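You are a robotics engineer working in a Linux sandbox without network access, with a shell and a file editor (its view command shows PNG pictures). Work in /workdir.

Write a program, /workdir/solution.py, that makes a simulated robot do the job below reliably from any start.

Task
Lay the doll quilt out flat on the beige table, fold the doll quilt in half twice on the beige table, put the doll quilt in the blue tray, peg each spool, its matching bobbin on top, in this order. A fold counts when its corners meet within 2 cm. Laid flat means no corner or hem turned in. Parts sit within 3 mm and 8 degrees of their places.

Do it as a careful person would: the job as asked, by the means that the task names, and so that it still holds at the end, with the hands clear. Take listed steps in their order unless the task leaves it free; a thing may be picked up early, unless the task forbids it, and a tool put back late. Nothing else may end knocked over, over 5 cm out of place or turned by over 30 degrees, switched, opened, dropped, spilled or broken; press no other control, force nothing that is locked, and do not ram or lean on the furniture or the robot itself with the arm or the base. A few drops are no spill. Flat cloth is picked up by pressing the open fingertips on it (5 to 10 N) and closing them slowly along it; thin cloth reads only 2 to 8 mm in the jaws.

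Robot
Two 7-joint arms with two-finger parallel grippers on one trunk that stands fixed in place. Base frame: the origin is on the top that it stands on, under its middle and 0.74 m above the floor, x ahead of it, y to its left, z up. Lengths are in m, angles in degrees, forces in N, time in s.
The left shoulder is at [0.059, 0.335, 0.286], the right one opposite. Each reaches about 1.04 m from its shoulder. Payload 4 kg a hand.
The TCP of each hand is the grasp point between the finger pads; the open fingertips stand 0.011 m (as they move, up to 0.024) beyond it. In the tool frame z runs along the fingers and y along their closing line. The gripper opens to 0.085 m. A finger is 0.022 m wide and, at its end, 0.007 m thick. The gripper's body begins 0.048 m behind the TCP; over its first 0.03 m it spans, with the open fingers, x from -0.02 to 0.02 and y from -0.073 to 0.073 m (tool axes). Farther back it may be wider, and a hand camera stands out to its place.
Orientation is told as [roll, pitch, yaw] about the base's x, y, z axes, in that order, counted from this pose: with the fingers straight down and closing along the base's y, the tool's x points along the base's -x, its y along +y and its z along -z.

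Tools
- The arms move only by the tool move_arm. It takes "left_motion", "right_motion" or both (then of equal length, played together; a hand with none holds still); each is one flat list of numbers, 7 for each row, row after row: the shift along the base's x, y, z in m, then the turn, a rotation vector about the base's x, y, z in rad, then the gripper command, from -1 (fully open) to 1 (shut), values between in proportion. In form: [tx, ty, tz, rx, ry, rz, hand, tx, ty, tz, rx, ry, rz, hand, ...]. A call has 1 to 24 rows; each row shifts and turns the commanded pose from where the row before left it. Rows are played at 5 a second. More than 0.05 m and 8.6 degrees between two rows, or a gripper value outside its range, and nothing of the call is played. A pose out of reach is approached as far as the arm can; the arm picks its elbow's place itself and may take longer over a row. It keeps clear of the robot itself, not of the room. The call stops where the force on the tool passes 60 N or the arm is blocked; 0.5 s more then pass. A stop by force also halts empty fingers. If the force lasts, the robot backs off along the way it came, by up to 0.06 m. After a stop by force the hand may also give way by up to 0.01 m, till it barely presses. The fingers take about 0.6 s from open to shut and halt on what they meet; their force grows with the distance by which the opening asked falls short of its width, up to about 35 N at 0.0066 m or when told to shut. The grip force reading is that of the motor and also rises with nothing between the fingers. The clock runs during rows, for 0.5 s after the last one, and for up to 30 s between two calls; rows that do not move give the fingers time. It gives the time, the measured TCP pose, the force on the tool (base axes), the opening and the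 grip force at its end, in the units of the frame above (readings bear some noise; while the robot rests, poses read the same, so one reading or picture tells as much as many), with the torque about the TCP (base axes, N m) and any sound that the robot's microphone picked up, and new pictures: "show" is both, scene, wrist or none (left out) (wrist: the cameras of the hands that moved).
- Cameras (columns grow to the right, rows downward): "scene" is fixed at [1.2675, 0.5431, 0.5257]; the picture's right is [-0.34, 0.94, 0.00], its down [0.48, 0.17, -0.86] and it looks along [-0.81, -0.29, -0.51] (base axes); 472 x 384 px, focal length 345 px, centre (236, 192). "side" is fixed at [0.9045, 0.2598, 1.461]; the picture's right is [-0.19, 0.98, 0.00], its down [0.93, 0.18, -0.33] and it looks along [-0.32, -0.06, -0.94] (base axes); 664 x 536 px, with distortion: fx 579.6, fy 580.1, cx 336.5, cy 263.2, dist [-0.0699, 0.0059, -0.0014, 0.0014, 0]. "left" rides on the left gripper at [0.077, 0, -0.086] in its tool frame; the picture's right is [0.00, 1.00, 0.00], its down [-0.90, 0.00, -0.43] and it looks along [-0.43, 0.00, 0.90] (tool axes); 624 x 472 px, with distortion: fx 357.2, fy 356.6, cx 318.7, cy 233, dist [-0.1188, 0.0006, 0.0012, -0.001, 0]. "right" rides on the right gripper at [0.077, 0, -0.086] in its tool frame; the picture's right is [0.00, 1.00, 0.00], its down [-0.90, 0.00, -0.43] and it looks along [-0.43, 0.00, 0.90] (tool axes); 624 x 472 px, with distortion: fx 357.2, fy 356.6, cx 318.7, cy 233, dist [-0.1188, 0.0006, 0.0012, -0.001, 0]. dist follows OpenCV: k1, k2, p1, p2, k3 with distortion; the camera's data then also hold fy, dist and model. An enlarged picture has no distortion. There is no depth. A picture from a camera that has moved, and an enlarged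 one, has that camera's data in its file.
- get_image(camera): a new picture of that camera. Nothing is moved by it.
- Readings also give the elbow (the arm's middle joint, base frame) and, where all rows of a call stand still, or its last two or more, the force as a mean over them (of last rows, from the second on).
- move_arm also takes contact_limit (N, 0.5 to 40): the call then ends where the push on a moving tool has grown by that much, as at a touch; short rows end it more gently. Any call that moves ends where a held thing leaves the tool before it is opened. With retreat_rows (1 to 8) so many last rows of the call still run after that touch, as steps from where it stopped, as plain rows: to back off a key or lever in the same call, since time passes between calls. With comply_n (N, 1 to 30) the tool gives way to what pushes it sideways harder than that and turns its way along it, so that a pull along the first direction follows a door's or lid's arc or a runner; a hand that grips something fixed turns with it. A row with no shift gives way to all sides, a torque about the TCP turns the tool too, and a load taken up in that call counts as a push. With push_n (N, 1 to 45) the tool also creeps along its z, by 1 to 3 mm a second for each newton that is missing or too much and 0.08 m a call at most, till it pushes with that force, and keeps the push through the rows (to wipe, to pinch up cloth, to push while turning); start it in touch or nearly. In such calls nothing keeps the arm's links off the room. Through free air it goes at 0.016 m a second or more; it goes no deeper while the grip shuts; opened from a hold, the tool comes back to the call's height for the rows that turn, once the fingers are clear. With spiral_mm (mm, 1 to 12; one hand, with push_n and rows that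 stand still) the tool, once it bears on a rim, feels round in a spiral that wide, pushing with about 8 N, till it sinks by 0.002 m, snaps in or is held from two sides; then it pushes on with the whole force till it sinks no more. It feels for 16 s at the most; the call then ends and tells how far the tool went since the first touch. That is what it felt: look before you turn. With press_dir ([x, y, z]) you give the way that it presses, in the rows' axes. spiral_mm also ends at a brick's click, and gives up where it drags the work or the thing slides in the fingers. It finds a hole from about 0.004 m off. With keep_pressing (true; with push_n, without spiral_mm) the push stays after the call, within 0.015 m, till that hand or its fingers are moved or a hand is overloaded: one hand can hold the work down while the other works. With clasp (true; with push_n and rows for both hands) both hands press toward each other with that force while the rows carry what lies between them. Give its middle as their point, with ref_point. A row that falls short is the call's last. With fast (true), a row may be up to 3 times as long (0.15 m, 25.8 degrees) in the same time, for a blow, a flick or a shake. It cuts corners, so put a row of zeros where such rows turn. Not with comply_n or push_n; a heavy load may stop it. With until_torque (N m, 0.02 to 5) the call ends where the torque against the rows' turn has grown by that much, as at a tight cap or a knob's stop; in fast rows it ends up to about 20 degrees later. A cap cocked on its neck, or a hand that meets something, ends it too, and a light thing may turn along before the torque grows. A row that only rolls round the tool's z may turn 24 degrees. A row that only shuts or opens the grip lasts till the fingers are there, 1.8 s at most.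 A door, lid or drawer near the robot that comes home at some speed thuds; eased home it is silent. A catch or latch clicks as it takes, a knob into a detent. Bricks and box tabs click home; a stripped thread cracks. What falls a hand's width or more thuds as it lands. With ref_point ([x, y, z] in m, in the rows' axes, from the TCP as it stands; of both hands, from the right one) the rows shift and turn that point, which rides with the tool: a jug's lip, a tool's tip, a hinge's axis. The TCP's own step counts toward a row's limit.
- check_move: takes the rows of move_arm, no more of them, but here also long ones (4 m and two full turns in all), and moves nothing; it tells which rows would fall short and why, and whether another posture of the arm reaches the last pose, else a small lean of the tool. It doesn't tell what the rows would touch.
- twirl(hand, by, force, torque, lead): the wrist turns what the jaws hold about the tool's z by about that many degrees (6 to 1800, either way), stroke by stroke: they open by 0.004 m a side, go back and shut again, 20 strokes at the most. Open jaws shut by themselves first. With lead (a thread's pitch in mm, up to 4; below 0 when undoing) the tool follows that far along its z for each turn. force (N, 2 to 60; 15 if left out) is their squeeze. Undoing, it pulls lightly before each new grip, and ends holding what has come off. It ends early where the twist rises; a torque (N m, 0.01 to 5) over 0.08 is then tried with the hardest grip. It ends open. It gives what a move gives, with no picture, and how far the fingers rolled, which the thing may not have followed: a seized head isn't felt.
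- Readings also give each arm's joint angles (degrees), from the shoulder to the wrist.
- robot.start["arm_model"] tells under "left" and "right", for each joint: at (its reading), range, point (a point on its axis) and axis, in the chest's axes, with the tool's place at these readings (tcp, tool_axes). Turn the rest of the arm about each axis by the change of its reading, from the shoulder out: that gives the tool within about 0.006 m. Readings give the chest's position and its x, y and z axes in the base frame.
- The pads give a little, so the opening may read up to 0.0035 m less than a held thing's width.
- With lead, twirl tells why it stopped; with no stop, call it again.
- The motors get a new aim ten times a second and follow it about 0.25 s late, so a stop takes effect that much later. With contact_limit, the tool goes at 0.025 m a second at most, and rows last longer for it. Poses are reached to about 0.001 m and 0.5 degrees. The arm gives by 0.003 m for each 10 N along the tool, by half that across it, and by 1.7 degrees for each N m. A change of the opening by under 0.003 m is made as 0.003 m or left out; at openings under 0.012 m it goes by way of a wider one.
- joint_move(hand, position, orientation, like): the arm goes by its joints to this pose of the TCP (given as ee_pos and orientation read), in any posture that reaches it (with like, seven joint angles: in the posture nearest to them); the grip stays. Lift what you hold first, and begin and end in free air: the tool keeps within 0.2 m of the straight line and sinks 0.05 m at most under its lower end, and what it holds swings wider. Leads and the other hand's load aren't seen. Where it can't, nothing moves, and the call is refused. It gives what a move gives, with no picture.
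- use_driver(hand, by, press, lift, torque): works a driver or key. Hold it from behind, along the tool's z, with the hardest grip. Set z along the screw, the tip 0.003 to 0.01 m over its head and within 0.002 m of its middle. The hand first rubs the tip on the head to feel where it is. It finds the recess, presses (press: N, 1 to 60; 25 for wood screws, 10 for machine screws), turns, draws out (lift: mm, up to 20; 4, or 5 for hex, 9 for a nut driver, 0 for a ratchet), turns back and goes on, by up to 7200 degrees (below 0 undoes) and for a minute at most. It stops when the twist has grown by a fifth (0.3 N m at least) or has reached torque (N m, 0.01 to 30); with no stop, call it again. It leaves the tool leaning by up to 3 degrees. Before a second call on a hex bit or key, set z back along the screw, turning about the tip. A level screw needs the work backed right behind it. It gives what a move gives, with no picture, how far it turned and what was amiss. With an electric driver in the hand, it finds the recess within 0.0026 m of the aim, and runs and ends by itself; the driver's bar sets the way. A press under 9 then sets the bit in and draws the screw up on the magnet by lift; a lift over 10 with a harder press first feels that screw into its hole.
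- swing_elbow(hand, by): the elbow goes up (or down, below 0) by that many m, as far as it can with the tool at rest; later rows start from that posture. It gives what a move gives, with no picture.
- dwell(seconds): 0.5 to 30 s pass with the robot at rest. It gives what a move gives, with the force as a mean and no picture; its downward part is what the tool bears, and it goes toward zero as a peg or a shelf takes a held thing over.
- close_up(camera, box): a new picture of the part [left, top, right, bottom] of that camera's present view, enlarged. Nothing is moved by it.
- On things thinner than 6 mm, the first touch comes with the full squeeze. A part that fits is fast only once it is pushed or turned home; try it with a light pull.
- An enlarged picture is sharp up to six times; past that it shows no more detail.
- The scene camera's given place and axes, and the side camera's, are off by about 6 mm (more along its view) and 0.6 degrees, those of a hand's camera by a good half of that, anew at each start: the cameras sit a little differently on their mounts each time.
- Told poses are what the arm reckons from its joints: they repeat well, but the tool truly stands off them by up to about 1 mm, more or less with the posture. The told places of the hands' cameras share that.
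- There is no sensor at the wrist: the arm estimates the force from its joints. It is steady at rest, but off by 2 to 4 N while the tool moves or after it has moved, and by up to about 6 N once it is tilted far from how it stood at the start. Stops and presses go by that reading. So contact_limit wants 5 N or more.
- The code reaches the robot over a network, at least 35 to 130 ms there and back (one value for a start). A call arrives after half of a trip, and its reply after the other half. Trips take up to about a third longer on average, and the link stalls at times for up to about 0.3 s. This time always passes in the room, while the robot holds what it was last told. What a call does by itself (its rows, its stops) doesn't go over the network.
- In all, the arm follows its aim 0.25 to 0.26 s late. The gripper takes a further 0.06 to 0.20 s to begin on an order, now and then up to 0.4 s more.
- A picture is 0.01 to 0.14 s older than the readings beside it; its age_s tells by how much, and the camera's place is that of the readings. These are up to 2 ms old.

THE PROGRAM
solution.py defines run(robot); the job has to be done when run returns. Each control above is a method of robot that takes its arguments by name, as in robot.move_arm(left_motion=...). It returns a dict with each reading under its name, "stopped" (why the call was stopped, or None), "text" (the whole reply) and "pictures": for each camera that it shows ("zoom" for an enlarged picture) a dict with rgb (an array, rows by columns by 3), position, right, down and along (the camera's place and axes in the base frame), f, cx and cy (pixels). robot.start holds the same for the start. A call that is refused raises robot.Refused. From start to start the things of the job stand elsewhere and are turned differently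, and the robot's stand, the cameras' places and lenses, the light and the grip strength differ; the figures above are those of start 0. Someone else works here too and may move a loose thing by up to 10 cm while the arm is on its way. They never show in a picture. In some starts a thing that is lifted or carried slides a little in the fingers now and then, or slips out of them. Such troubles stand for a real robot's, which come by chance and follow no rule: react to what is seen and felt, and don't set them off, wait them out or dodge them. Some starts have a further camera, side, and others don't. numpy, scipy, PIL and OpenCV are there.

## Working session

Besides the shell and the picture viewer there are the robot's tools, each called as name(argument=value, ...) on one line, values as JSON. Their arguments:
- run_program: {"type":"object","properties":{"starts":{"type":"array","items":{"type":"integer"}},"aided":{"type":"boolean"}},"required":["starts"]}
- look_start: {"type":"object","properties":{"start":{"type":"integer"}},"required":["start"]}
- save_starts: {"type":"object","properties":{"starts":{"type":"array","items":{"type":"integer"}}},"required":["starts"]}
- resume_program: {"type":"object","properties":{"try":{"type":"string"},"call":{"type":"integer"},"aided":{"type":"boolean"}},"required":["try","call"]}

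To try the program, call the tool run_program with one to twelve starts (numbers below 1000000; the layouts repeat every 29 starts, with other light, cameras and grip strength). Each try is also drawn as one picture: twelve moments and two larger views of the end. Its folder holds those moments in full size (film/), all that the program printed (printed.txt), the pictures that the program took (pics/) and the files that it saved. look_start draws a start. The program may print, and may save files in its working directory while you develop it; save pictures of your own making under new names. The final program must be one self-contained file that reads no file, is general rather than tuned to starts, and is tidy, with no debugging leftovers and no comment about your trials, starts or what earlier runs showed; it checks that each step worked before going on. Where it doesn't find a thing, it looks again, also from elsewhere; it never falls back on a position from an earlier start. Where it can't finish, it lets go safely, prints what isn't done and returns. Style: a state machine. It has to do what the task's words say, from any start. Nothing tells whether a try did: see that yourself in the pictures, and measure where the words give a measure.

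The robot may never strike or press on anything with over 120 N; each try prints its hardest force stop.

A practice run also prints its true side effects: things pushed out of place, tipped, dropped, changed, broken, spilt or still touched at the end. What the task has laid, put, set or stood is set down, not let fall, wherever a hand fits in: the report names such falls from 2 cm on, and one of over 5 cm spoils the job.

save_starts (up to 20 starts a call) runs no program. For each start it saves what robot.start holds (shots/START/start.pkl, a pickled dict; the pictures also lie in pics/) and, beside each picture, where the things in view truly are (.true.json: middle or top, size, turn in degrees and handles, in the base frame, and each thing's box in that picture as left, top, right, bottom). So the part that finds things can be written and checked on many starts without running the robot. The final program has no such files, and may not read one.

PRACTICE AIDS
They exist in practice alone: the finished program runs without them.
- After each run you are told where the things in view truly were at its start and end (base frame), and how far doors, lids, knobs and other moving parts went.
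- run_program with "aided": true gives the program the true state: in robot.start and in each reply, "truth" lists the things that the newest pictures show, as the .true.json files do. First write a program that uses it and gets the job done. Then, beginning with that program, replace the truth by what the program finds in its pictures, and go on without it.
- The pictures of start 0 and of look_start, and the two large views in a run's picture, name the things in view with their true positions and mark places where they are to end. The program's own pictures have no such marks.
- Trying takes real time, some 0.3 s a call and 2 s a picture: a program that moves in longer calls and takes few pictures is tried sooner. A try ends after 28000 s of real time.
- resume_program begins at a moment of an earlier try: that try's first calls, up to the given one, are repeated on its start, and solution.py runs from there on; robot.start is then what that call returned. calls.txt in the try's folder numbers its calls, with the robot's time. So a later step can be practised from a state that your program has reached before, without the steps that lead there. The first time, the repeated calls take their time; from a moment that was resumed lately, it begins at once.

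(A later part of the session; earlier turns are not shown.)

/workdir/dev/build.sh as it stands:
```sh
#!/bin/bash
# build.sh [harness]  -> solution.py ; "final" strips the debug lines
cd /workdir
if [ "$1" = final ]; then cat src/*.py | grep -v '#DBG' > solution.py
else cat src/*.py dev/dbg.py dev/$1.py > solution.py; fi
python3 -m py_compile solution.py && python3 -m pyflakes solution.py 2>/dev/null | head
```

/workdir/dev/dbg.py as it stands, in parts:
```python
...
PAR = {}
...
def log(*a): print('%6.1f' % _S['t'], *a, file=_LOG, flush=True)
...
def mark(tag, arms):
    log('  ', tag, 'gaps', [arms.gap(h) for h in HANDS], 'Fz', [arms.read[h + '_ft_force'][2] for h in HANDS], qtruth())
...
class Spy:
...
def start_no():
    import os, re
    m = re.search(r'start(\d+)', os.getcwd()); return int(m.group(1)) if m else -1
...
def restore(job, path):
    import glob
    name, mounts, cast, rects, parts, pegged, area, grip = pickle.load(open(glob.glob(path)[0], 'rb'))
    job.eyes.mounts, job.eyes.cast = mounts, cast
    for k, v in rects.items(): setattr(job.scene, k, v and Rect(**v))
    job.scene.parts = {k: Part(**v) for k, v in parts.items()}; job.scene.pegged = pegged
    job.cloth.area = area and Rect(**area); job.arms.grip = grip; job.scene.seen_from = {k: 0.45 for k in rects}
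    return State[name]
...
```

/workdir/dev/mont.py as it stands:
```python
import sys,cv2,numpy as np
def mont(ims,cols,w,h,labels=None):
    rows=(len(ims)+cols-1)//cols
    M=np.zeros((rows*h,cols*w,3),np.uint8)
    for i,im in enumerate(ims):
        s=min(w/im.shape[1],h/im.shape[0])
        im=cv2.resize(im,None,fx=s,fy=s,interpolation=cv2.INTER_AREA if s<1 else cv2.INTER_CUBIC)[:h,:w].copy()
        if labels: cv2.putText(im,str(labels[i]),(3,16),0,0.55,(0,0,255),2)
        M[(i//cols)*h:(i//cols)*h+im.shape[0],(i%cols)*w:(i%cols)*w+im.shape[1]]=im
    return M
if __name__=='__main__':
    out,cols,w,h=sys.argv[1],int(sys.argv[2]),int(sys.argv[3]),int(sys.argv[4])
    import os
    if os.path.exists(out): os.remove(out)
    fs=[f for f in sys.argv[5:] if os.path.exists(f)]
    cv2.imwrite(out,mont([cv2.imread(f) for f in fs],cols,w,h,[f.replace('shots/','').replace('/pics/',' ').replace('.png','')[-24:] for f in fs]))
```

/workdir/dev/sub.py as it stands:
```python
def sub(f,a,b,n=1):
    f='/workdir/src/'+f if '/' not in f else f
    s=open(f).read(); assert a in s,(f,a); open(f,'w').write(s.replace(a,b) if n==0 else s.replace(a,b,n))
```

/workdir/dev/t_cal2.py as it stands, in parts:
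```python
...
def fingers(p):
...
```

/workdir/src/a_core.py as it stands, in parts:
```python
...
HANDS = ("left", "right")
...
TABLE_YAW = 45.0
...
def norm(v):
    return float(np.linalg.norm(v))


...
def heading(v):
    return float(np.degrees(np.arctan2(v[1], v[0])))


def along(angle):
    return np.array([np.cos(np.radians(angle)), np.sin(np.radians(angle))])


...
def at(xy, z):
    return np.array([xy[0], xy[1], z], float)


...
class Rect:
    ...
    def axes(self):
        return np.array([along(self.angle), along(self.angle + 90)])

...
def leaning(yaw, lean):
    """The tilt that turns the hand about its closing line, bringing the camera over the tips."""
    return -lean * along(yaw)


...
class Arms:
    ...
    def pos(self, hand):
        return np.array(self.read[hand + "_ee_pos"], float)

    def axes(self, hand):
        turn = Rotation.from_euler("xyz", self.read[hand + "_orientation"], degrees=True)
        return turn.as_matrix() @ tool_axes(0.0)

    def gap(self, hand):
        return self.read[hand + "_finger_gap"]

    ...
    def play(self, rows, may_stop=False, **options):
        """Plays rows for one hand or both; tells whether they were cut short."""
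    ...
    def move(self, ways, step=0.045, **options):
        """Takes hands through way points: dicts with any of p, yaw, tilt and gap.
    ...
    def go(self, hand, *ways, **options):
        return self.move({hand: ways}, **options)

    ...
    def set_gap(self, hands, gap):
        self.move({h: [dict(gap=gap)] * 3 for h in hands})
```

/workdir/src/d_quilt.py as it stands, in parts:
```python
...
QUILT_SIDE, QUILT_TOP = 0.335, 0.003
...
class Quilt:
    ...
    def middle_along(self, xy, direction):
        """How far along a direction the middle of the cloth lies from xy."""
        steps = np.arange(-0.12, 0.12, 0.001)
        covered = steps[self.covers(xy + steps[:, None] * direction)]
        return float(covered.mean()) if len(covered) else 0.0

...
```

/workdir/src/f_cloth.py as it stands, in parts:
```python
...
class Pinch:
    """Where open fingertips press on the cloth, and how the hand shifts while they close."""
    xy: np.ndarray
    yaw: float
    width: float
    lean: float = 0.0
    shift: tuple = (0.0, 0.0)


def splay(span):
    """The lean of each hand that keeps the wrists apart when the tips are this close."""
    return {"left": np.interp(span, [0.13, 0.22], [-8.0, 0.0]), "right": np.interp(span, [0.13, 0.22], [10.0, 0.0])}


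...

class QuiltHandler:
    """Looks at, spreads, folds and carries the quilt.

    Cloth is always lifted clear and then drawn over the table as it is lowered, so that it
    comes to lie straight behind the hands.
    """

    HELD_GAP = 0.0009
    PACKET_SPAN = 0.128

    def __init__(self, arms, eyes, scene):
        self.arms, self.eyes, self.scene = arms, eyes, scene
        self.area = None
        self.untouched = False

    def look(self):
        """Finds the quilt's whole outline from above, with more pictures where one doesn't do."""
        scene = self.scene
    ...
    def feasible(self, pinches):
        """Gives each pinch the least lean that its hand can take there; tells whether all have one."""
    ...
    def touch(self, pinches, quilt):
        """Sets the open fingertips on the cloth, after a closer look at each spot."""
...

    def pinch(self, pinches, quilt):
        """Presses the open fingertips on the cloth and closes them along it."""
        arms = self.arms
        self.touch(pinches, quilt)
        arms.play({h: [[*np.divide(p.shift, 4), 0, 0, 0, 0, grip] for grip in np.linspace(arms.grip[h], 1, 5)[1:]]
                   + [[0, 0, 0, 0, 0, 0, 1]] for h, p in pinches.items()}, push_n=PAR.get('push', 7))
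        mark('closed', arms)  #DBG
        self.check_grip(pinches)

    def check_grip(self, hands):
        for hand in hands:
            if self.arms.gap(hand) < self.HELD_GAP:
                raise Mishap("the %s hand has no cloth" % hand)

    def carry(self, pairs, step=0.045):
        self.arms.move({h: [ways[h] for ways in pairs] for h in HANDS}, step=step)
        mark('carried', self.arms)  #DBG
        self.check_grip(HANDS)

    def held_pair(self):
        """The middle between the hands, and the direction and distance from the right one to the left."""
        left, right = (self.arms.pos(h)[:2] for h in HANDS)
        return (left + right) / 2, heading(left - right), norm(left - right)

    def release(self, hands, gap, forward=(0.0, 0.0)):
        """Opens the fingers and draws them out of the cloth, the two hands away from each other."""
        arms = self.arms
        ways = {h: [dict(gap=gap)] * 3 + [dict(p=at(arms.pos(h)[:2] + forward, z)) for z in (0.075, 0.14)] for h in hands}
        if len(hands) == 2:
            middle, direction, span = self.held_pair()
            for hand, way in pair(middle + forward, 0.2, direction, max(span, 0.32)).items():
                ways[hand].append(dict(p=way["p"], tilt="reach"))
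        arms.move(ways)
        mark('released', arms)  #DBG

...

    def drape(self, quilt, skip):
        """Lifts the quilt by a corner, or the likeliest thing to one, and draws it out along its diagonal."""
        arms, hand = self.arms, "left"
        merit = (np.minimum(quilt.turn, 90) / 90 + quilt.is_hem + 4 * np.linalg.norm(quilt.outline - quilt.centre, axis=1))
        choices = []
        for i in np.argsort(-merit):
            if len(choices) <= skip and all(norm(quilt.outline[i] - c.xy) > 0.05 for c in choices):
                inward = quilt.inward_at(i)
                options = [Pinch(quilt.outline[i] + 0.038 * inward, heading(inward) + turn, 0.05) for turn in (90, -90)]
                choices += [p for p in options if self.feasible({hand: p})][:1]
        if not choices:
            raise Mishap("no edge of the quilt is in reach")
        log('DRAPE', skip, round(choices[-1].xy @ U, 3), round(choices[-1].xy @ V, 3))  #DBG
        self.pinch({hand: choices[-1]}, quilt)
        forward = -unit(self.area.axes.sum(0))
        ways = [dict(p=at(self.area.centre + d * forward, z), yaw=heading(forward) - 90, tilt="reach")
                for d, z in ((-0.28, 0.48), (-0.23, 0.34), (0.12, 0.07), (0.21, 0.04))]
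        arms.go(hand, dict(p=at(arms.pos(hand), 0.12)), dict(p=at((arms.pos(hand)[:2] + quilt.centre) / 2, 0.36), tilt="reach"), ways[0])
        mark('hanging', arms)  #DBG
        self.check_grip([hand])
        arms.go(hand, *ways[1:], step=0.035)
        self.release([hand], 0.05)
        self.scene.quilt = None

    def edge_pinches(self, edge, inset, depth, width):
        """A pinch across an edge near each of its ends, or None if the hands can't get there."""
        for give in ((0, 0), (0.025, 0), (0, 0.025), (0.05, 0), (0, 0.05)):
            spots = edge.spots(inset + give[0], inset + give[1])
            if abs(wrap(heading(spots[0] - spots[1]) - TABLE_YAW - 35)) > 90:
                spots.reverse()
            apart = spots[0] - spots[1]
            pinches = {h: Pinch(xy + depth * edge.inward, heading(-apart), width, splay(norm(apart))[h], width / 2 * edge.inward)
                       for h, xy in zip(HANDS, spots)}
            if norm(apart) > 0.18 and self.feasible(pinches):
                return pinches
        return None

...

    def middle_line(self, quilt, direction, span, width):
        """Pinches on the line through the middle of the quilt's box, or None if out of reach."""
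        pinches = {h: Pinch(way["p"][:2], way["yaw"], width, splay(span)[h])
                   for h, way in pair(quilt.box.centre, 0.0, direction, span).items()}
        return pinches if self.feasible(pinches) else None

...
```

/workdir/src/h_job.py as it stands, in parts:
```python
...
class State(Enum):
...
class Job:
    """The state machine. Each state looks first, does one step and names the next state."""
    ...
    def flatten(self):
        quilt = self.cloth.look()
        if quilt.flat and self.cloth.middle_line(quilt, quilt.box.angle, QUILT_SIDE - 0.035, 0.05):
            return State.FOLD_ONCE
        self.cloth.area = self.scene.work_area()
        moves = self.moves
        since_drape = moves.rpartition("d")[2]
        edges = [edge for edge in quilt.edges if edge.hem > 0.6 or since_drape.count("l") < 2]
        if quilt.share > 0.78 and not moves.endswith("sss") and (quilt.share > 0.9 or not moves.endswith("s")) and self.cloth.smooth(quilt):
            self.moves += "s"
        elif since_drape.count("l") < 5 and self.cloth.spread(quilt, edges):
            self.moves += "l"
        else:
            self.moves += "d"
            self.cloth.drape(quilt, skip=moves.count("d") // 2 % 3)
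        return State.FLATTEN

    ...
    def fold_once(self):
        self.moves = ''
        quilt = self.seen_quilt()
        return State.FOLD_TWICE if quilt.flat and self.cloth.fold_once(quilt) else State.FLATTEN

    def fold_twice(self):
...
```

```bash
cd /workdir; cp -r src bak/src_029; cat > /tmp/ed.py <<'EOF'
exec(open('dev/sub.py').read())
f='src/f_cloth.py'
s=open(f).read()
a=s.index('def splay(span):'); b=s.index('class QuiltHandler:')
s=s[:a]+'''PACKET_SPAN, PACKET_YAW = 0.128, TABLE_YAW + 40


def stance(hand, direction, span):
    """The yaw and lean of one of two hands side by side, the left one toward the direction.

    Hands that are close lean apart, to keep their wrists clear of each other.
    """
    lean = np.interp(span, [PACKET_SPAN, 0.22], [9.0, 0.0]) * (1 if hand == "left" else -1)
    return (direction, lean) if span < 0.16 else (direction + 180, -lean)


def pair(middle, z, direction, span, trail=(0.0, 0.0)):
    """Way points for both hands side by side. trail is a further tilt, for hands that are close."""
    ways = {}
    for hand, side in zip(HANDS, (1, -1)):
        yaw, lean = stance(hand, direction, span)
        ways[hand] = dict(p=at(middle + side * span / 2 * along(direction), z), yaw=yaw,
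                          tilt="reach" if span > 0.22 or z > 0.26 else leaning(yaw, lean) + trail)
    return ways


'''+s[b:]
s=s.replace("    PACKET_SPAN = 0.128\n","")
a=s.index('    def pinch(self, pinches, quilt):'); b=s.index('    def check_grip(self, hands):')
s=s[:a]+'''    def pinch(self, pinches, quilt, push=7):
        """Presses the open fingertips on the cloth and closes them along it."""
        arms = self.arms
        self.touch(pinches, quilt)
        arms.play({h: [[*np.divide(p.shift, 4), 0, 0, 0, 0, grip] for grip in np.linspace(arms.grip[h], 1, 5)[1:]]
                   + [[0, 0, 0, 0, 0, 0, 1]] for h, p in pinches.items()}, push_n=push)
        mark('closed', arms)  #DBG
        self.check_grip(pinches)

'''+s[b:]
a=s.index('    def release(self, hands'); b=s.index('    def drape(self')
s=s[:a]+'''    def release(self, hands, gap):
        """Opens the fingers and draws them out of the cloth, the two hands away from each other."""
        arms = self.arms
        arms.set_gap(hands, gap)
        out = {h: arms.pos(h) - 0.05 * arms.axes(h)[:, 2] for h in hands}
        ways = {h: [dict(p=p), dict(p=at(p, max(p[2], 0.13)))] for h, p in out.items()}
        if len(hands) == 2:
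            middle, direction, span = self.held_pair()
            for hand, way in pair(middle, 0.2, direction, max(span, 0.32)).items():
                ways[hand].append(dict(p=way["p"], tilt="reach"))
        while arms.move(ways, may_stop=True) and "left the tool" in arms.read["stopped"]:
            pass
        mark('released', arms)  #DBG

    def put_down(self):
        """After a mishap, lowers whatever cloth is still held onto the work area and lets go."""
        arms, area = self.arms, self.area
        shut = [h for h in HANDS if arms.grip[h] > 0.99]
        if any(arms.gap(h) >= self.HELD_GAP and arms.pos(h)[2] > 0.06 for h in shut):
            middle, direction, span = self.held_pair()
            close = len(shut) == 2 and span < 0.16
            high, angle = (0.24, PACKET_YAW + 30) if close else (0.39, area.angle)
            path = [(area.centre + 0.06 * V, high), (area.centre + 0.03 * V, 0.2), (area.centre - 0.1 * V, 0.05)]
            if len(shut) == 2:
                pairs = [pair(middle, high, direction, span)] + [pair(xy, z, angle, span) for xy, z in path]
                ways = {h: [ways[h] for ways in pairs] for h in HANDS}
            else:
                ways = {h: [dict(p=at(xy, z), tilt="reach") for xy, z in [(arms.pos(h), high)] + path] for h in shut}
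            arms.move(ways, may_stop=True)
            self.scene.quilt = None
        if shut:
            self.release(shut, 0.04)

'''+s[b:]
s=s.replace('''            pinches = {h: Pinch(xy + depth * edge.inward, heading(-apart), width, splay(norm(apart))[h], width / 2 * edge.inward)
                       for h, xy in zip(HANDS, spots)}''','''            pinches = {h: Pinch(xy + depth * edge.inward, *stance(h, heading(apart), norm(apart)), width, width / 2 * edge.inward)
                       for h, xy in zip(HANDS, spots)}''')
s=s.replace('''    yaw: float
    width: float
    lean: float = 0.0
''','''    yaw: float
    lean: float
    width: float
''')
s=s.replace("heading(inward) + turn, 0.05) for turn","heading(inward) + turn, 0.0, 0.05) for turn")
a=s.index('    def middle_line(self')
s=s[:a]+'''    def line_pinches(self, middle, direction, span, width, shift=(0.0, 0.0)):
        """Two pinches across a line, or None if the hands can't get there."""
        pinches = {h: Pinch(way["p"][:2], *stance(h, direction, span), width, shift)
                   for h, way in pair(middle, 0.0, direction, span).items()}
        return pinches if self.feasible(pinches) else None

    def first_fold_pinches(self, quilt):
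        return self.line_pinches(quilt.box.centre, quilt.box.angle, quilt.box.size[0] - 0.035, 0.05)

    def fold_once(self, quilt):
        """Lifts the flat quilt along its middle and lays the two halves down on each other."""
        pinches = self.first_fold_pinches(quilt)
        self.pinch(pinches, quilt)
        middle, direction, span = self.held_pair()
        centre, forward = self.area.centre, self.area.axes[1]
        self.carry([pair(middle, 0.05, direction, span), pair(middle - 0.04 * forward, 0.2, direction, span)]
                   + [pair(centre + d * forward, z, self.area.angle, span) for d, z in
                      ((-0.14, 0.20), (-0.11, 0.15), (0.0, 0.05), (0.04, 0.035))], step=0.03)
        self.release(HANDS, 0.05)
        self.scene.quilt = None

    def lay_packet(self, goal, angle, path):
        """Lifts what both hands hold, swings it round to an angle and lays it down with the fingers trailing.

        The path's points are the distance ahead of the goal, the height, and the lean of the fingers.
        """
        middle, direction, span = self.held_pair()
        forward = along(angle - 90)
        ahead, high, lean = path[0]
        turns = [(t, direction + t * (angle - direction)) for t in (1 / 3, 2 / 3)]
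        self.carry([pair(middle, 0.05, direction, span), pair(middle, high, direction, span)]
                   + [pair(middle + t * (goal + ahead * forward - middle), high, turned, span, -t * lean * along(turned - 90)) for t, turned in turns]
                   + [pair(goal + ahead * forward, high, angle, span, -lean * forward)], step=0.04)
        self.carry([pair(goal + d * forward, z, angle, span, -lean * forward) for d, z, lean in path[1:]], step=0.03)
        self.release(HANDS, 0.035)
        self.scene.quilt = None

    def fold_twice(self, quilt):
        """Lifts the folded strip across its middle and lays the two halves down on each other."""
        box = quilt.box
        pinches = self.line_pinches(box.centre, box.angle + 90 * (box.size[0] > box.size[1]), PACKET_SPAN, PAR.get('w2', 0.06))
        if pinches is None:
            return False
        self.pinch(pinches, quilt, PAR.get('push2', 16))
        self.lay_packet(self.area.centre - 0.03 * U + 0.02 * V, PACKET_YAW,
                        ((-0.14, 0.21, 35), (-0.09, 0.15, 35), (0.0, 0.065, 35), (0.03, 0.055, 35), (0.04, 0.04, 35)))
        return True

    def stow(self, quilt):
        """Lifts the packet by its second fold and lays it into the tray, square with the walls."""
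        box, tray = quilt.box, self.scene.tray
        turns = int(np.round((PACKET_YAW - box.angle) / 90))
        direction = box.angle + 90 * turns
        inward = along(direction + 90)
        edge = box.centre - inward * (np.roll(box.size, turns)[1] / 2 - PAR.get('d3', 0.012))
        edge = edge + along(direction) * quilt.middle_along(edge, along(direction))
        pinches = self.line_pinches(edge, direction, PACKET_SPAN, 0.05, PAR.get('s3', 0.02) * inward)
        if pinches is None:
            return False
        self.pinch(pinches, quilt, PAR.get('push3', 7))
        square = (tray.angle - TABLE_YAW + 45) % 90 - 45
        self.lay_packet(tray.centre, TABLE_YAW + 90 + np.clip(square, -25, 15),
                        ((-0.07, 0.23, 35), (-0.07, 0.19, 35), (-0.04, 0.155, 30), (0.05, 0.07, 25), (0.07, 0.047, 25)))
        return True
'''
open(f,'w').write(s)
sub('src/h_job.py',"if quilt.flat and self.cloth.middle_line(quilt, quilt.box.angle, QUILT_SIDE - 0.035, 0.05):","if quilt.flat and self.cloth.first_fold_pinches(quilt):")
sub('src/h_job.py',"""        return State.FOLD_TWICE if quilt.flat and self.cloth.fold_once(quilt) else State.FLATTEN
""","""        if not (quilt.flat and self.cloth.first_fold_pinches(quilt)):
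            return State.FLATTEN
        self.cloth.fold_once(quilt)
        return State.FOLD_TWICE
""")
EOF
python3 /tmp/ed.py
cat > dev/x4.py <<'EOF'

def run(robot):
    job = _S['job'] = Job(Spy(robot)); s = start_no()
    st = restore(job, '/workdir/runs/028_start%d/state_%03d.pkl' % (s, {18: 138, 11: 105}[s]))
    PAR.update(tol=0.03, stop=lambda st: st in (State.PEG, State.FLATTEN), push2=16)
    try: job.run(st)
    except StopIteration: log('STOPPED by harness')
    except Exception: log(traceback.format_exc())
EOF
dev/build.sh x4; grep -n "splay\|middle_line" src/*.py
```

```text
(no output)
```

resume_program(try="028_start18", call=138, aided=true)

```text
start 18: the program ran to its end; ended at 345 s after 31 calls; force stops 0; side effects: none; picture: runs/030_start18/film.png
truly, at the start (base frame, m): doll quilt middle [0.553, 0.446, 0.021], its own corners [[0.593, 0.469, 0.001], [0.584, 0.377, 0.001], [0.448, 0.509, 0.003], [0.599, 0.592, 0.002]], 29% lying open; beige table top [0.172, 0.082, 0.0], turned 45.0 degrees; basket top [0.236, -0.192, 0.004], turned 39.0 degrees; peg stand middle [0.682, 0.361, 0.042], turned 35.0 degrees; teal quilting spool middle [0.782, 0.363, 0.013], turned -161.0 degrees; teal bobbin middle [0.755, 0.162, 0.014], turned -110.0 degrees; orange quilting spool middle [0.782, 0.283, 0.03], turned 40.0 degrees; orange bobbin middle [0.784, 0.215, 0.014], turned 40.0 degrees; blue tray middle [0.236, -0.192, 0.02], turned 39.0 degrees
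truly, at the end (base frame, m): doll quilt middle [0.242, -0.194, 0.011], its own corners [[0.225, -0.31, 0.005], [0.219, -0.279, 0.005], [0.264, -0.298, 0.005], [0.239, -0.302, 0.008]], 27% lying open; beige table top [0.172, 0.082, 0.0], turned 45.0 degrees; basket top [0.236, -0.192, 0.004], turned 39.0 degrees; peg stand middle [0.682, 0.361, 0.042], turned 35.0 degrees; teal quilting spool middle [0.782, 0.363, 0.013], turned -161.0 degrees; teal bobbin middle [0.755, 0.162, 0.014], turned -110.0 degrees; orange quilting spool middle [0.782, 0.283, 0.03], turned 40.0 degrees; orange bobbin middle [0.784, 0.215, 0.014], turned 40.0 degrees; blue tray middle [0.236, -0.192, 0.02], turned 39.0 degrees
```

```bash
cd /workdir; cut -c1-230 runs/030_start18/log.txt; ls runs/030_start18 runs/030_start18/film
```

```text
 282.5 == FOLD_TWICE  real 5 calls 0 j3 [10.5, -24.4] elbow v 0.072
 286.1    pic v001_right
 286.1 quilt area 0.497 flat False box [0.34   0.1677] 45.2 hem 0.67 Q [(252, -249, 1), (587, -250, 1), (590, -252, 4), (252, -252, 4)] open 0.52 top 0.013 pair 4 all 338
 290.8    pic v002_left
 290.8 drift [-0.0016  0.0006] 0.03
 290.8    pic v003_right
 290.8 drift [ 0.0006 -0.0014] 0.01
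 293.7    touch gaps [0.0605, 0.0605] Fz [3.8, -0.3] Q [(253, -249, 1), (587, -250, 1), (589, -251, 4), (252, -252, 4)] open 0.53 top 0.012 pair 5 all 337
 297.5    closed gaps [0.001, 0.0035] Fz [16.6, 16.1] Q [(286, -247, 1), (559, -248, 1), (557, -252, 5), (286, -248, 4)] open 0.42 top 0.021 pair 6 all 274
 301.1    carried gaps [0.001, 0.0032] Fz [-2.8, 0.0] Q [(209, -80, 32), (228, -83, 28), (223, -98, 42), (203, -81, 38)] open 0.10 top 0.192 pair 21 all 27
 303.8    carried gaps [0.001, 0.0032] Fz [-2.5, 0.8] Q [(244, -132, 1), (277, -119, 1), (262, -152, 1), (243, -132, 3)] open 0.25 top 0.034 pair 36 all 36
 307.7    released gaps [0.0353, 0.0353] Fz [-0.5, 0.5] Q [(244, -132, 1), (277, -119, 1), (262, -151, 1), (243, -132, 3)] open 0.26 top 0.031 pair 36 all 36
 307.7 == STOW  real 89 calls 13 j3 [-15.2, 13.2] elbow v 0.121
 316.6    pic v004_right
 316.6 quilt area 0.249 flat False box [0.1762 0.1738] 1.4 hem 0.53 Q [(244, -132, 1), (277, -119, 1), (262, -151, 1), (243, -132, 3)] open 0.26 top 0.031 pair 36 all 36
 318.9    pic v005_right
 318.9 tray [ 0.2377 -0.1912] 129.0 ([0.236, -0.192], 39.0)
 324.2    pic v006_left
 324.2 drift [-0.0034  0.0004] 0.05
 324.2    pic v007_right
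 324.2 drift [-0.0018  0.0006] 0.14
 327.1    touch gaps [0.05, 0.0504] Fz [3.0, 0.6] Q [(245, -132, 1), (277, -119, 1), (262, -151, 1), (244, -131, 3)] open 0.26 top 0.023 pair 35 all 36
 328.6    closed gaps [0.0073, 0.0032] Fz [7.5, 7.4] Q [(243, -127, 1), (276, -113, 1), (258, -145, 1), (247, -137, 3)] open 0.24 top 0.028 pair 35 all 37
 333.2    carried gaps [0.0021, 0.0028] Fz [-1.6, -0.4] Q [(-105, -366, 63), (-87, -353, 60), (-84, -381, 75), (-100, -366, 82)] open 0.10 top 0.226 pair 23 all 32
 336.2    carried gaps [0.0021, 0.0028] Fz [0.0, 0.4] Q [(-59, -378, 5), (-42, -352, 5), (-24, -397, 5), (-45, -383, 8)] open 0.25 top 0.047 pair 31 all 49
 339.9    released gaps [0.0353, 0.0347] Fz [0.5, -1.0] Q [(-60, -378, 5), (-42, -352, 5), (-24, -397, 5), (-45, -383, 8)] open 0.27 top 0.032 pair 32 all 49
 339.9 == CHECK_TRAY  real 182 calls 28 j3 [-11.0, 13.4] elbow v 0.073
 344.7    pic v008_left
 344.7 tray [ 0.2347 -0.1906] 129.0 ([0.236, -0.192], 39.0)
 344.7 quilt area 0.269 flat False box [0.182  0.1769] 44.2 hem 0.54 Q [(-60, -378, 5), (-42, -352, 5), (-24, -397, 5), (-45, -383, 8)] open 0.27 top 0.032 pair 32 all 49
 344.7 == PEG  real 188 calls 31 j3 [-16.6, 1.8] elbow v 0.122
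 344.7 STOPPED by harness
runs/030_start18:
calls.txt
film
film.png
log.txt
pics
printed.txt
q001.jpg
q004.jpg
q008.jpg
solution.py
state_000.pkl
state_013.pkl
state_028.pkl
state_031.pkl
v001_right.pkl
v001_right.png
v002_left.pkl
v002_left.png
v003_right.pkl
v003_right.png
v004_right.pkl
v004_right.png
v005_right.pkl
v005_right.png
v006_left.pkl
v006_left.png
v007_right.pkl
v007_right.png
v008_left.pkl
v008_left.png

runs/030_start18/film:
00_280s.png
01_280s.png
02_297s.png
03_297s.png
04_297s.png
05_317s.png
06_317s.png
07_336s.png
08_336s.png
09_336s.png
10_345s.png
11_345s.png
```

View /workdir/runs/030_start18/film.png

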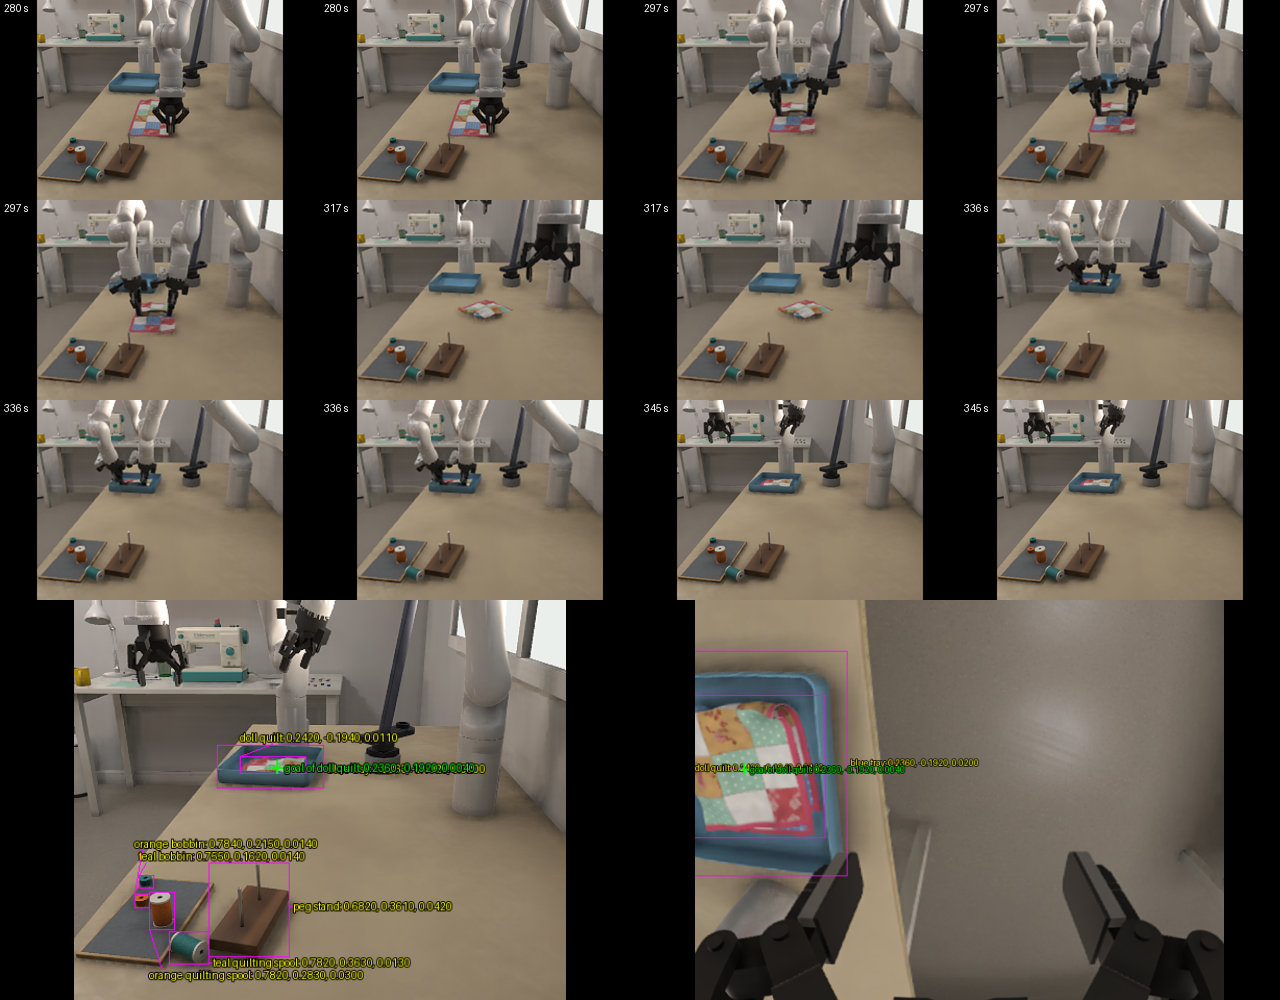

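```bash
cd /workdir/runs/030_start18; python3 ../../dev/mont.py /tmp/m.png 3 520 440 q001.jpg q004.jpg q008.jpg v004_right.png v006_left.png v007_right.png
```

```text
(no output)
```

View /tmp/m.png

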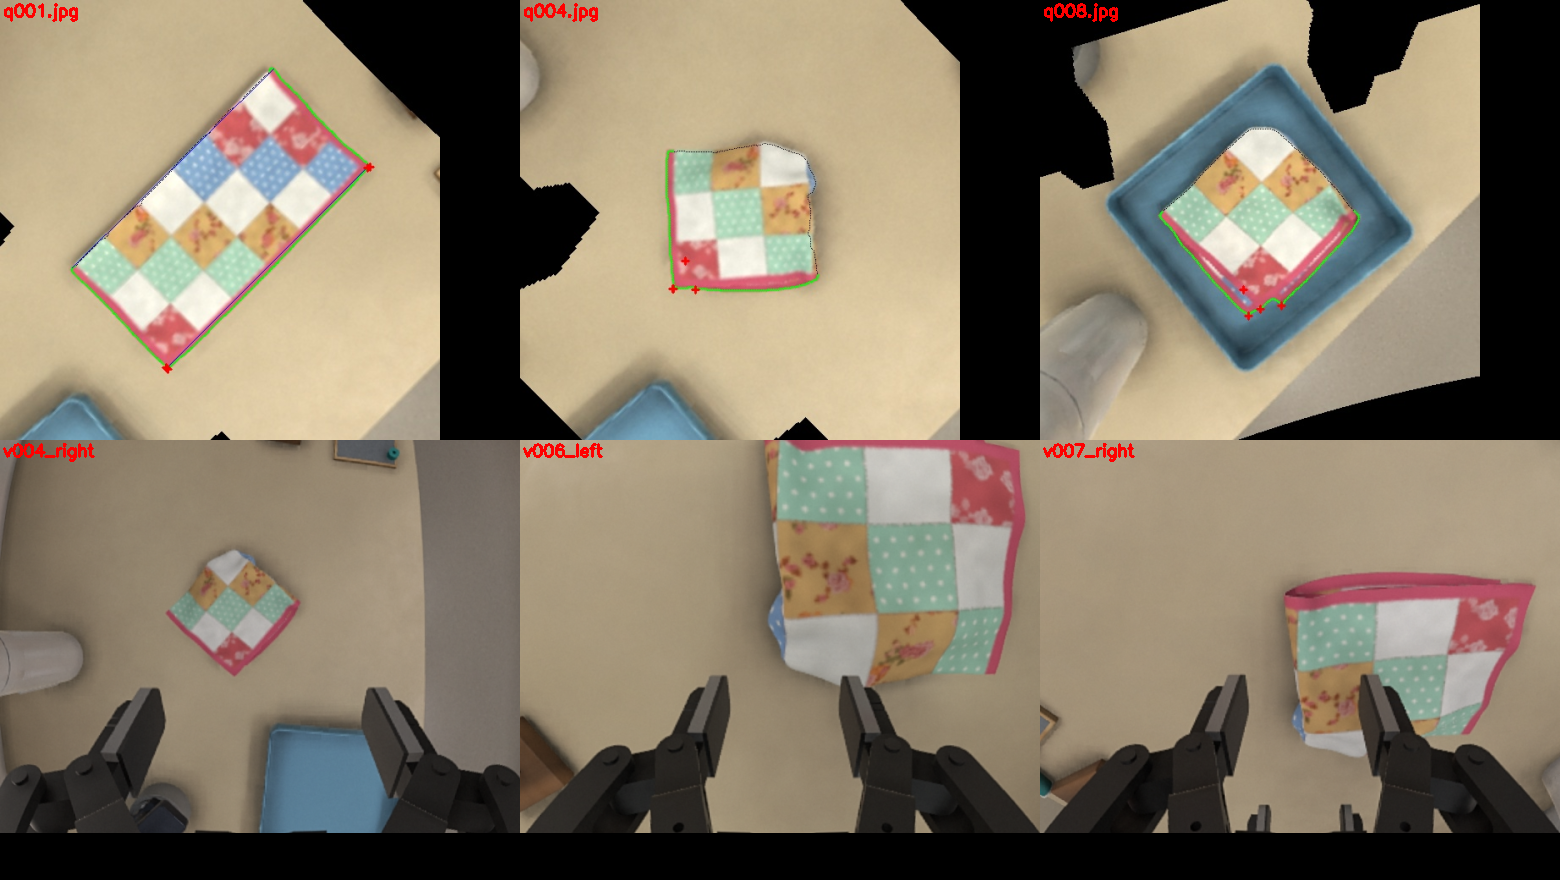

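```bash
cd /workdir; ls runs | tr '\n' ' ' | cut -c1-1500; echo; for r in runs/01[2-6]*; do echo "== $r"; tail -n 14 $r/log.txt 2>/dev/null| cut -c1-200; done | head -120
```

```text
003_start0 004_start1 004_start14 004_start18 004_start4 005_start1 005_start14 005_start18 005_start2 005_start23 005_start25 005_start3 005_start4 005_start5 005_start6 005_start8 005_start9 006_start1 006_start25 006_start3 006_start4 006_start5 006_start8 007_start5 008_start5 009_start5 010_start5 011_start5 012_start5 013_start5 014_start5 015_start5 016_start5 017_start5 018_start5 019_start5 020_start0 020_start10 020_start13 020_start18 020_start2 020_start21 020_start23 020_start24 020_start27 020_start7 021_start0 021_start10 021_start13 021_start2 021_start20 021_start21 022_start0 022_start13 022_start18 022_start23 023_start0 023_start13 023_start18 023_start23 024_start18 025_start23 026_start23 027_start0 027_start13 027_start16 027_start18 027_start26 027_start3 027_start5 027_start9 028_start1 028_start10 028_start11 028_start13 028_start18 028_start2 028_start21 028_start23 028_start4 028_start6 028_start7 028_start8 029_start18 030_start18 

== runs/012_start5
     left [0.5318, 0.2379, 0.0237] [-0.2, 0.1, 133.9] F [3.1, 3.6, 4.8] gap 0.0 35.4 [0.5, 45.9, -16.3, 99.0, 19.4, 37.7, 18.5]
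     right [0.4003, -0.2, 0.2499] [0.2, 0.1, -134.9] F [-0.6, -0.7, 4.0] gap 0.0853 0.0 [20.1, 11.3, -0.9, 105.0, 0.4, 63.6, 23.9]
     Q [[0.587, 0.258, 0.002], [0.338, 0.04, 0.001], [0.43, -0.065, 0.002], [0.658, 0.17, 0.001]] 0.39 0.021
[folded] t=85.6 real=82 stop=None
     left [0.3614, 0.0781, 0.0394] [0.3, -0.3, 133.8] F [0.6, 1.4, -2.9] gap 0.0 34.6 [28.7, 37.2, -15.3, 115.7, 18.3, 29.6, -10.8]
     right [0.4004, -0.1999, 0.2499] [0.2, 0.0, -134.9] F [-0.4, -0.9, 3.8] gap 0.0853 0.0 [20.1, 11.3, -0.9, 105.0, 0.4, 63.6, 23.9]
     Q [[0.587, 0.258, 0.002], [0.338, 0.04, 0.001], [0.43, -0.065, 0.002], [0.658, 0.17, 0.001]] 0.39 0.021
[released] t=87.5 real=84 stop=None
     left [0.3471, 0.0643, 0.1108] [0.0, 0.5, 133.8] F [0.8, -1.4, -3.9] gap 0.0605 0.0 [28.5, 28.2, -19.3, 113.3, 14.0, 40.2, -10.1]
     Q [[0.587, 0.258, 0.002], [0.338, 0.04, 0.001], [0.43, -0.065, 0.002], [0.658, 0.17, 0.001]] 0.39 0.021
[view 6] t=92.7 real=89 stop=None
     left [0.4798, 0.4999, 0.2501] [-0.2, -0.3, 133.7] F [-1.6, -1.6, -3.7] gap 0.0605 0.2 [-30.6, 23.1, -12.5, 88.8, 5.6, 68.6, 63.3]
     right [0.369, 0.1091, 0.4008] [-0.2, 24.8, -135.0] F [1.2, -3.2, 1.6] gap 0.0853 0.1 [47.6, 13.8, -13.4, 79.1, 10.2, 63.7, -17.5]
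     Q [[0.587, 0.258, 0.002], [0.338, 0.04, 0.001], [0.43, -0.065, 0.002], [0.658, 0.17, 0.001]] 0.39 0.021
== runs/013_start5
     right [0.4, -0.2002, 0.2498] [0.0, 0.0, -135.1] F [1.2, 1.3, 1.6] gap 0.0847 0.0 [18.8, 11.3, -2.2, 105.0, 0.5, 63.7, 23.7]
     Q [[0.609, 0.236, 0.001], [0.368, 0.002, 0.009], [0.361, 0.001, 0.001], [0.602, 0.236, 0.001]] 0.5 0.015
[closed] t=97.1 real=113 stop=None
     left [0.4295, 0.1767, 0.0256] [-0.1, 0.4, 134.0] F [-1.3, -0.7, 7.9] gap 0.0024 43.8 [15.5, 38.7, -9.6, 115.5, 13.5, 26.4, 11.0]
     right [0.4, -0.2002, 0.2499] [0.0, 0.0, -135.1] F [1.5, 1.3, 1.5] gap 0.0847 0.0 [18.8, 11.3, -2.2, 105.0, 0.5, 63.7, 23.7]
     Q [[0.586, 0.213, 0.001], [0.383, 0.015, 0.01], [0.376, 0.014, 0.001], [0.588, 0.223, 0.001]] 0.43 0.035
[folded] t=101.4 real=132 stop=None
     left [0.4834, 0.234, 0.035] [0.1, -0.3, 134.4] F [-1.1, -0.9, -0.1] gap 0.0027 44.1 [4.9, 40.4, -11.3, 107.8, 13.5, 33.5, 20.7]
     Q [[0.466, 0.109, 0.001], [0.43, 0.076, 0.01], [0.426, 0.074, 0.002], [0.423, 0.081, 0.001]] 0.24 0.043
[released] t=103.1 real=139 stop=None
     left [0.4838, 0.2341, 0.111] [0.1, 0.3, 134.4] F [1.1, -1.9, -1.8] gap 0.0503 0.1 [2.3, 31.9, -14.5, 104.9, 10.6, 44.4, 23.3]
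     Q [[0.466, 0.109, 0.001], [0.43, 0.077, 0.011], [0.426, 0.074, 0.002], [0.424, 0.082, 0.001]] 0.25 0.03
[view 6] t=108.8 real=144 stop=None
     Q [[0.466, 0.109, 0.001], [0.43, 0.077, 0.011], [0.426, 0.074, 0.002], [0.424, 0.082, 0.001]] 0.25 0.03
== runs/014_start5
[closed] t=125.0 real=85 stop=None
     left [0.4381, 0.1757, 0.0266] [0.2, 0.2, 134.0] F [-2.1, -2.9, 10.0] gap 0.0041 14.8 [8.1, 40.7, -19.8, 113.3, 25.6, 30.1, 0.2]
     right [0.5005, -0.2998, 0.25] [-0.1, 0.2, -134.8] F [-0.5, -1.1, 3.2] gap 0.0853 0.1 [5.6, 20.9, 2.8, 91.5, -1.3, 67.7, 42.7]
     Q [[0.447, 0.127, 0.004], [0.469, 0.117, 0.03], [0.472, 0.116, 0.03], [0.469, 0.123, 0.018]] 0.21 0.039
[in] t=132.8 real=124 stop=None
     left [0.2414, -0.1805, 0.0385] [-0.1, -0.1, 134.5] F [-0.2, -2.9, 1.0] gap 0.0041 14.3 [56.5, 51.5, -24.6, 84.5, 25.4, 49.7, -44.1]
     Q [[0.413, -0.104, 0.001], [0.283, -0.237, 0.024], [0.289, -0.238, 0.021], [0.28, -0.23, 0.014]] 0.26 0.052
[released] t=134.7 real=133 stop=None
     left [0.2424, -0.1799, 0.1101] [-0.1, 0.0, 134.6] F [0.4, -0.7, -2.9] gap 0.05 0.1 [55.4, 45.4, -26.7, 81.6, 22.3, 58.3, -41.6]
     Q [[0.415, -0.105, 0.001], [0.277, -0.245, 0.012], [0.281, -0.245, 0.008], [0.276, -0.232, 0.005]] 0.28 0.053
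[end] t=136.3 real=135 stop=None
     left [0.1822, -0.1077, 0.1998] [0.1, 24.9, 149.8] F [0.9, -2.7, -1.2] gap 0.0853 0.2 [85.4, 18.6, -3.7, 112.0, 34.9, 41.2, -83.5]
     right [0.5005, -0.2998, 0.2499] [-0.2, 0.1, -134.8] F [-0.2, -1.3, 3.1] gap 0.0853 0.1 [5.6, 20.9, 2.8, 91.4, -1.3, 67.7, 42.7]
     Q [[0.415, -0.105, 0.001], [0.277, -0.245, 0.012], [0.281, -0.245, 0.008], [0.276, -0.232, 0.005]] 0.28 0.053
== runs/015_start5
     right [0.2434, -0.2695, 0.1861] [25.4, -7.6, 132.5] F [-2.6, -0.9, 4.0] gap 0.0082 43.0 [32.8, 15.6, 13.8, 121.2, 0.0, 69.8, -64.4]
     Q [[0.258, -0.286, 0.018], [0.228, -0.311, 0.037], [0.231, -0.309, 0.018], [0.255, -0.304, 0.021]] 0.1 0.185
[in] t=135.4 real=161 stop=None
     left [0.2713, -0.0665, 0.0452] [-15.1, -8.1, -44.4] F [1.6, -2.5, -1.1] gap 0.0105 38.6 [82.3, 43.2, 43.8, 118.3, -73.4, 44.8, -121.5]
     right [0.36, -0.1554, 0.0452] [15.2, -8.1, 133.3] F [-0.4, -3.2, 1.7] gap 0.0082 42.8 [32.7, 40.0, 8.2, 108.5, -10.7, 49.3, -63.0]
     Q [[0.295, -0.277, 0.005], [0.292, -0.27, 0.017], [0.28, -0.278, 0.007], [0.285, -0.278, 0.007]] 0.24 0.045
[released] t=137.9 real=170 stop=None
     left [0.2709, -0.0659, 0.1096] [-14.9, -7.6, -44.5] F [1.1, -0.5, -3.1] gap 0.0357 0.0 [87.5, 36.1, 51.1, 115.3, -60.5, 50.5, -134.0]
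     right [0.3595, -0.1555, 0.1098] [14.9, -8.0, 133.3] F [1.0, -0.7, 2.1] gap 0.0354 0.1 [33.6, 32.4, 9.4, 106.2, -9.0, 58.8, -64.8]
     Q [[0.295, -0.277, 0.005], [0.292, -0.271, 0.017], [0.28, -0.278, 0.007], [0.284, -0.278, 0.007]] 0.26 0.021
[end] t=144.7 real=178 stop=None
     left [0.1829, -0.1084, 0.2001] [-0.1, 24.8, 149.9] F [1.7, -1.2, -3.9] gap 0.0853 0.1 [121.2, 22.0, 43.8, 112.8, 7.2, 35.4, -56.9]
     right [0.4997, -0.2508, 0.2488] [0.1, 0.3, 134.5] F [-1.1, -0.4, 0.8] gap 0.0354 0.0 [20.3, 21.7, 14.1, 91.0, -5.2, 67.9, -50.7]
     Q [[0.295, -0.277, 0.005], [0.292, -0.271, 0.017], [0.28, -0.278, 0.007], [0.284, -0.278, 0.007]] 0.26 0.021
== runs/016_start5
hang rel c2 (u,v,z): [(9, 4, 9), (-23, 7, 39), (0, 0, 0), (0, 9, -2)]
[in] t=152.1 real=225 stop=None
     left [0.2799, -0.059, 0.0394] [16.7, 7.8, 142.8] F [0.3, -1.7, -2.0] gap 0.0024 43.6 [32.6, 40.5, -25.1, 118.5, 7.1, 12.4, -19.0]
     right [0.3675, -0.1496, 0.04] [11.4, -18.4, 146.4] F [-0.3, -1.1, 3.2] gap 0.0027 43.6 [26.3, 43.1, 5.2, 104.4, -14.6, 53.7, -42.8]
     Q [[0.294, -0.259, 0.005], [0.286, -0.257, 0.011], [0.275, -0.273, 0.008], [0.266, -0.268, 0.005]] 0.23 0.041
[released] t=154.0 real=233 stop=None
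     left [0.28, -0.059, 0.1103] [16.2, 8.1, 142.7] F [0.8, -0.5, -2.0] gap 0.0303 0.1 [28.4, 31.6, -31.0, 115.5, 6.1, 24.3, -20.7]
     right [0.3667, -0.1487, 0.1106] [11.0, -17.8, 146.5] F [-0.3, -1.7, 1.5] gap 0.0299 0.1 [27.4, 34.8, 6.3, 102.6, -12.9, 62.8, -45.5]
     Q [[0.291, -0.261, 0.005], [0.283, -0.259, 0.012], [0.272, -0.275, 0.009], [0.264, -0.269, 0.005]] 0.25 0.035
tray rel c2 (u,v,z): [(23, -3, -3), (19, 3, 3), (0, 0, 0), (-1, 9, -3)]
[end] t=158.2 real=237 stop=None
     left [0.1815, -0.1077, 0.1999] [0.1, 25.1, 150.1] F [-0.1, -0.3, 0.3] gap 0.0853 0.1 [88.9, 18.5, 0.4, 112.1, 33.4, 40.7, -82.7]
     right [0.4997, -0.2496, 0.2497] [0.2, -0.1, 148.3] F [-1.2, -2.3, 1.3] gap 0.0299 0.1 [18.8, 21.9, 12.2, 90.3, -4.7, 68.6, -37.4]
     Q [[0.291, -0.261, 0.005], [0.283, -0.259, 0.012], [0.272, -0.275, 0.009], [0.264, -0.269, 0.005]] 0.25 0.035
```

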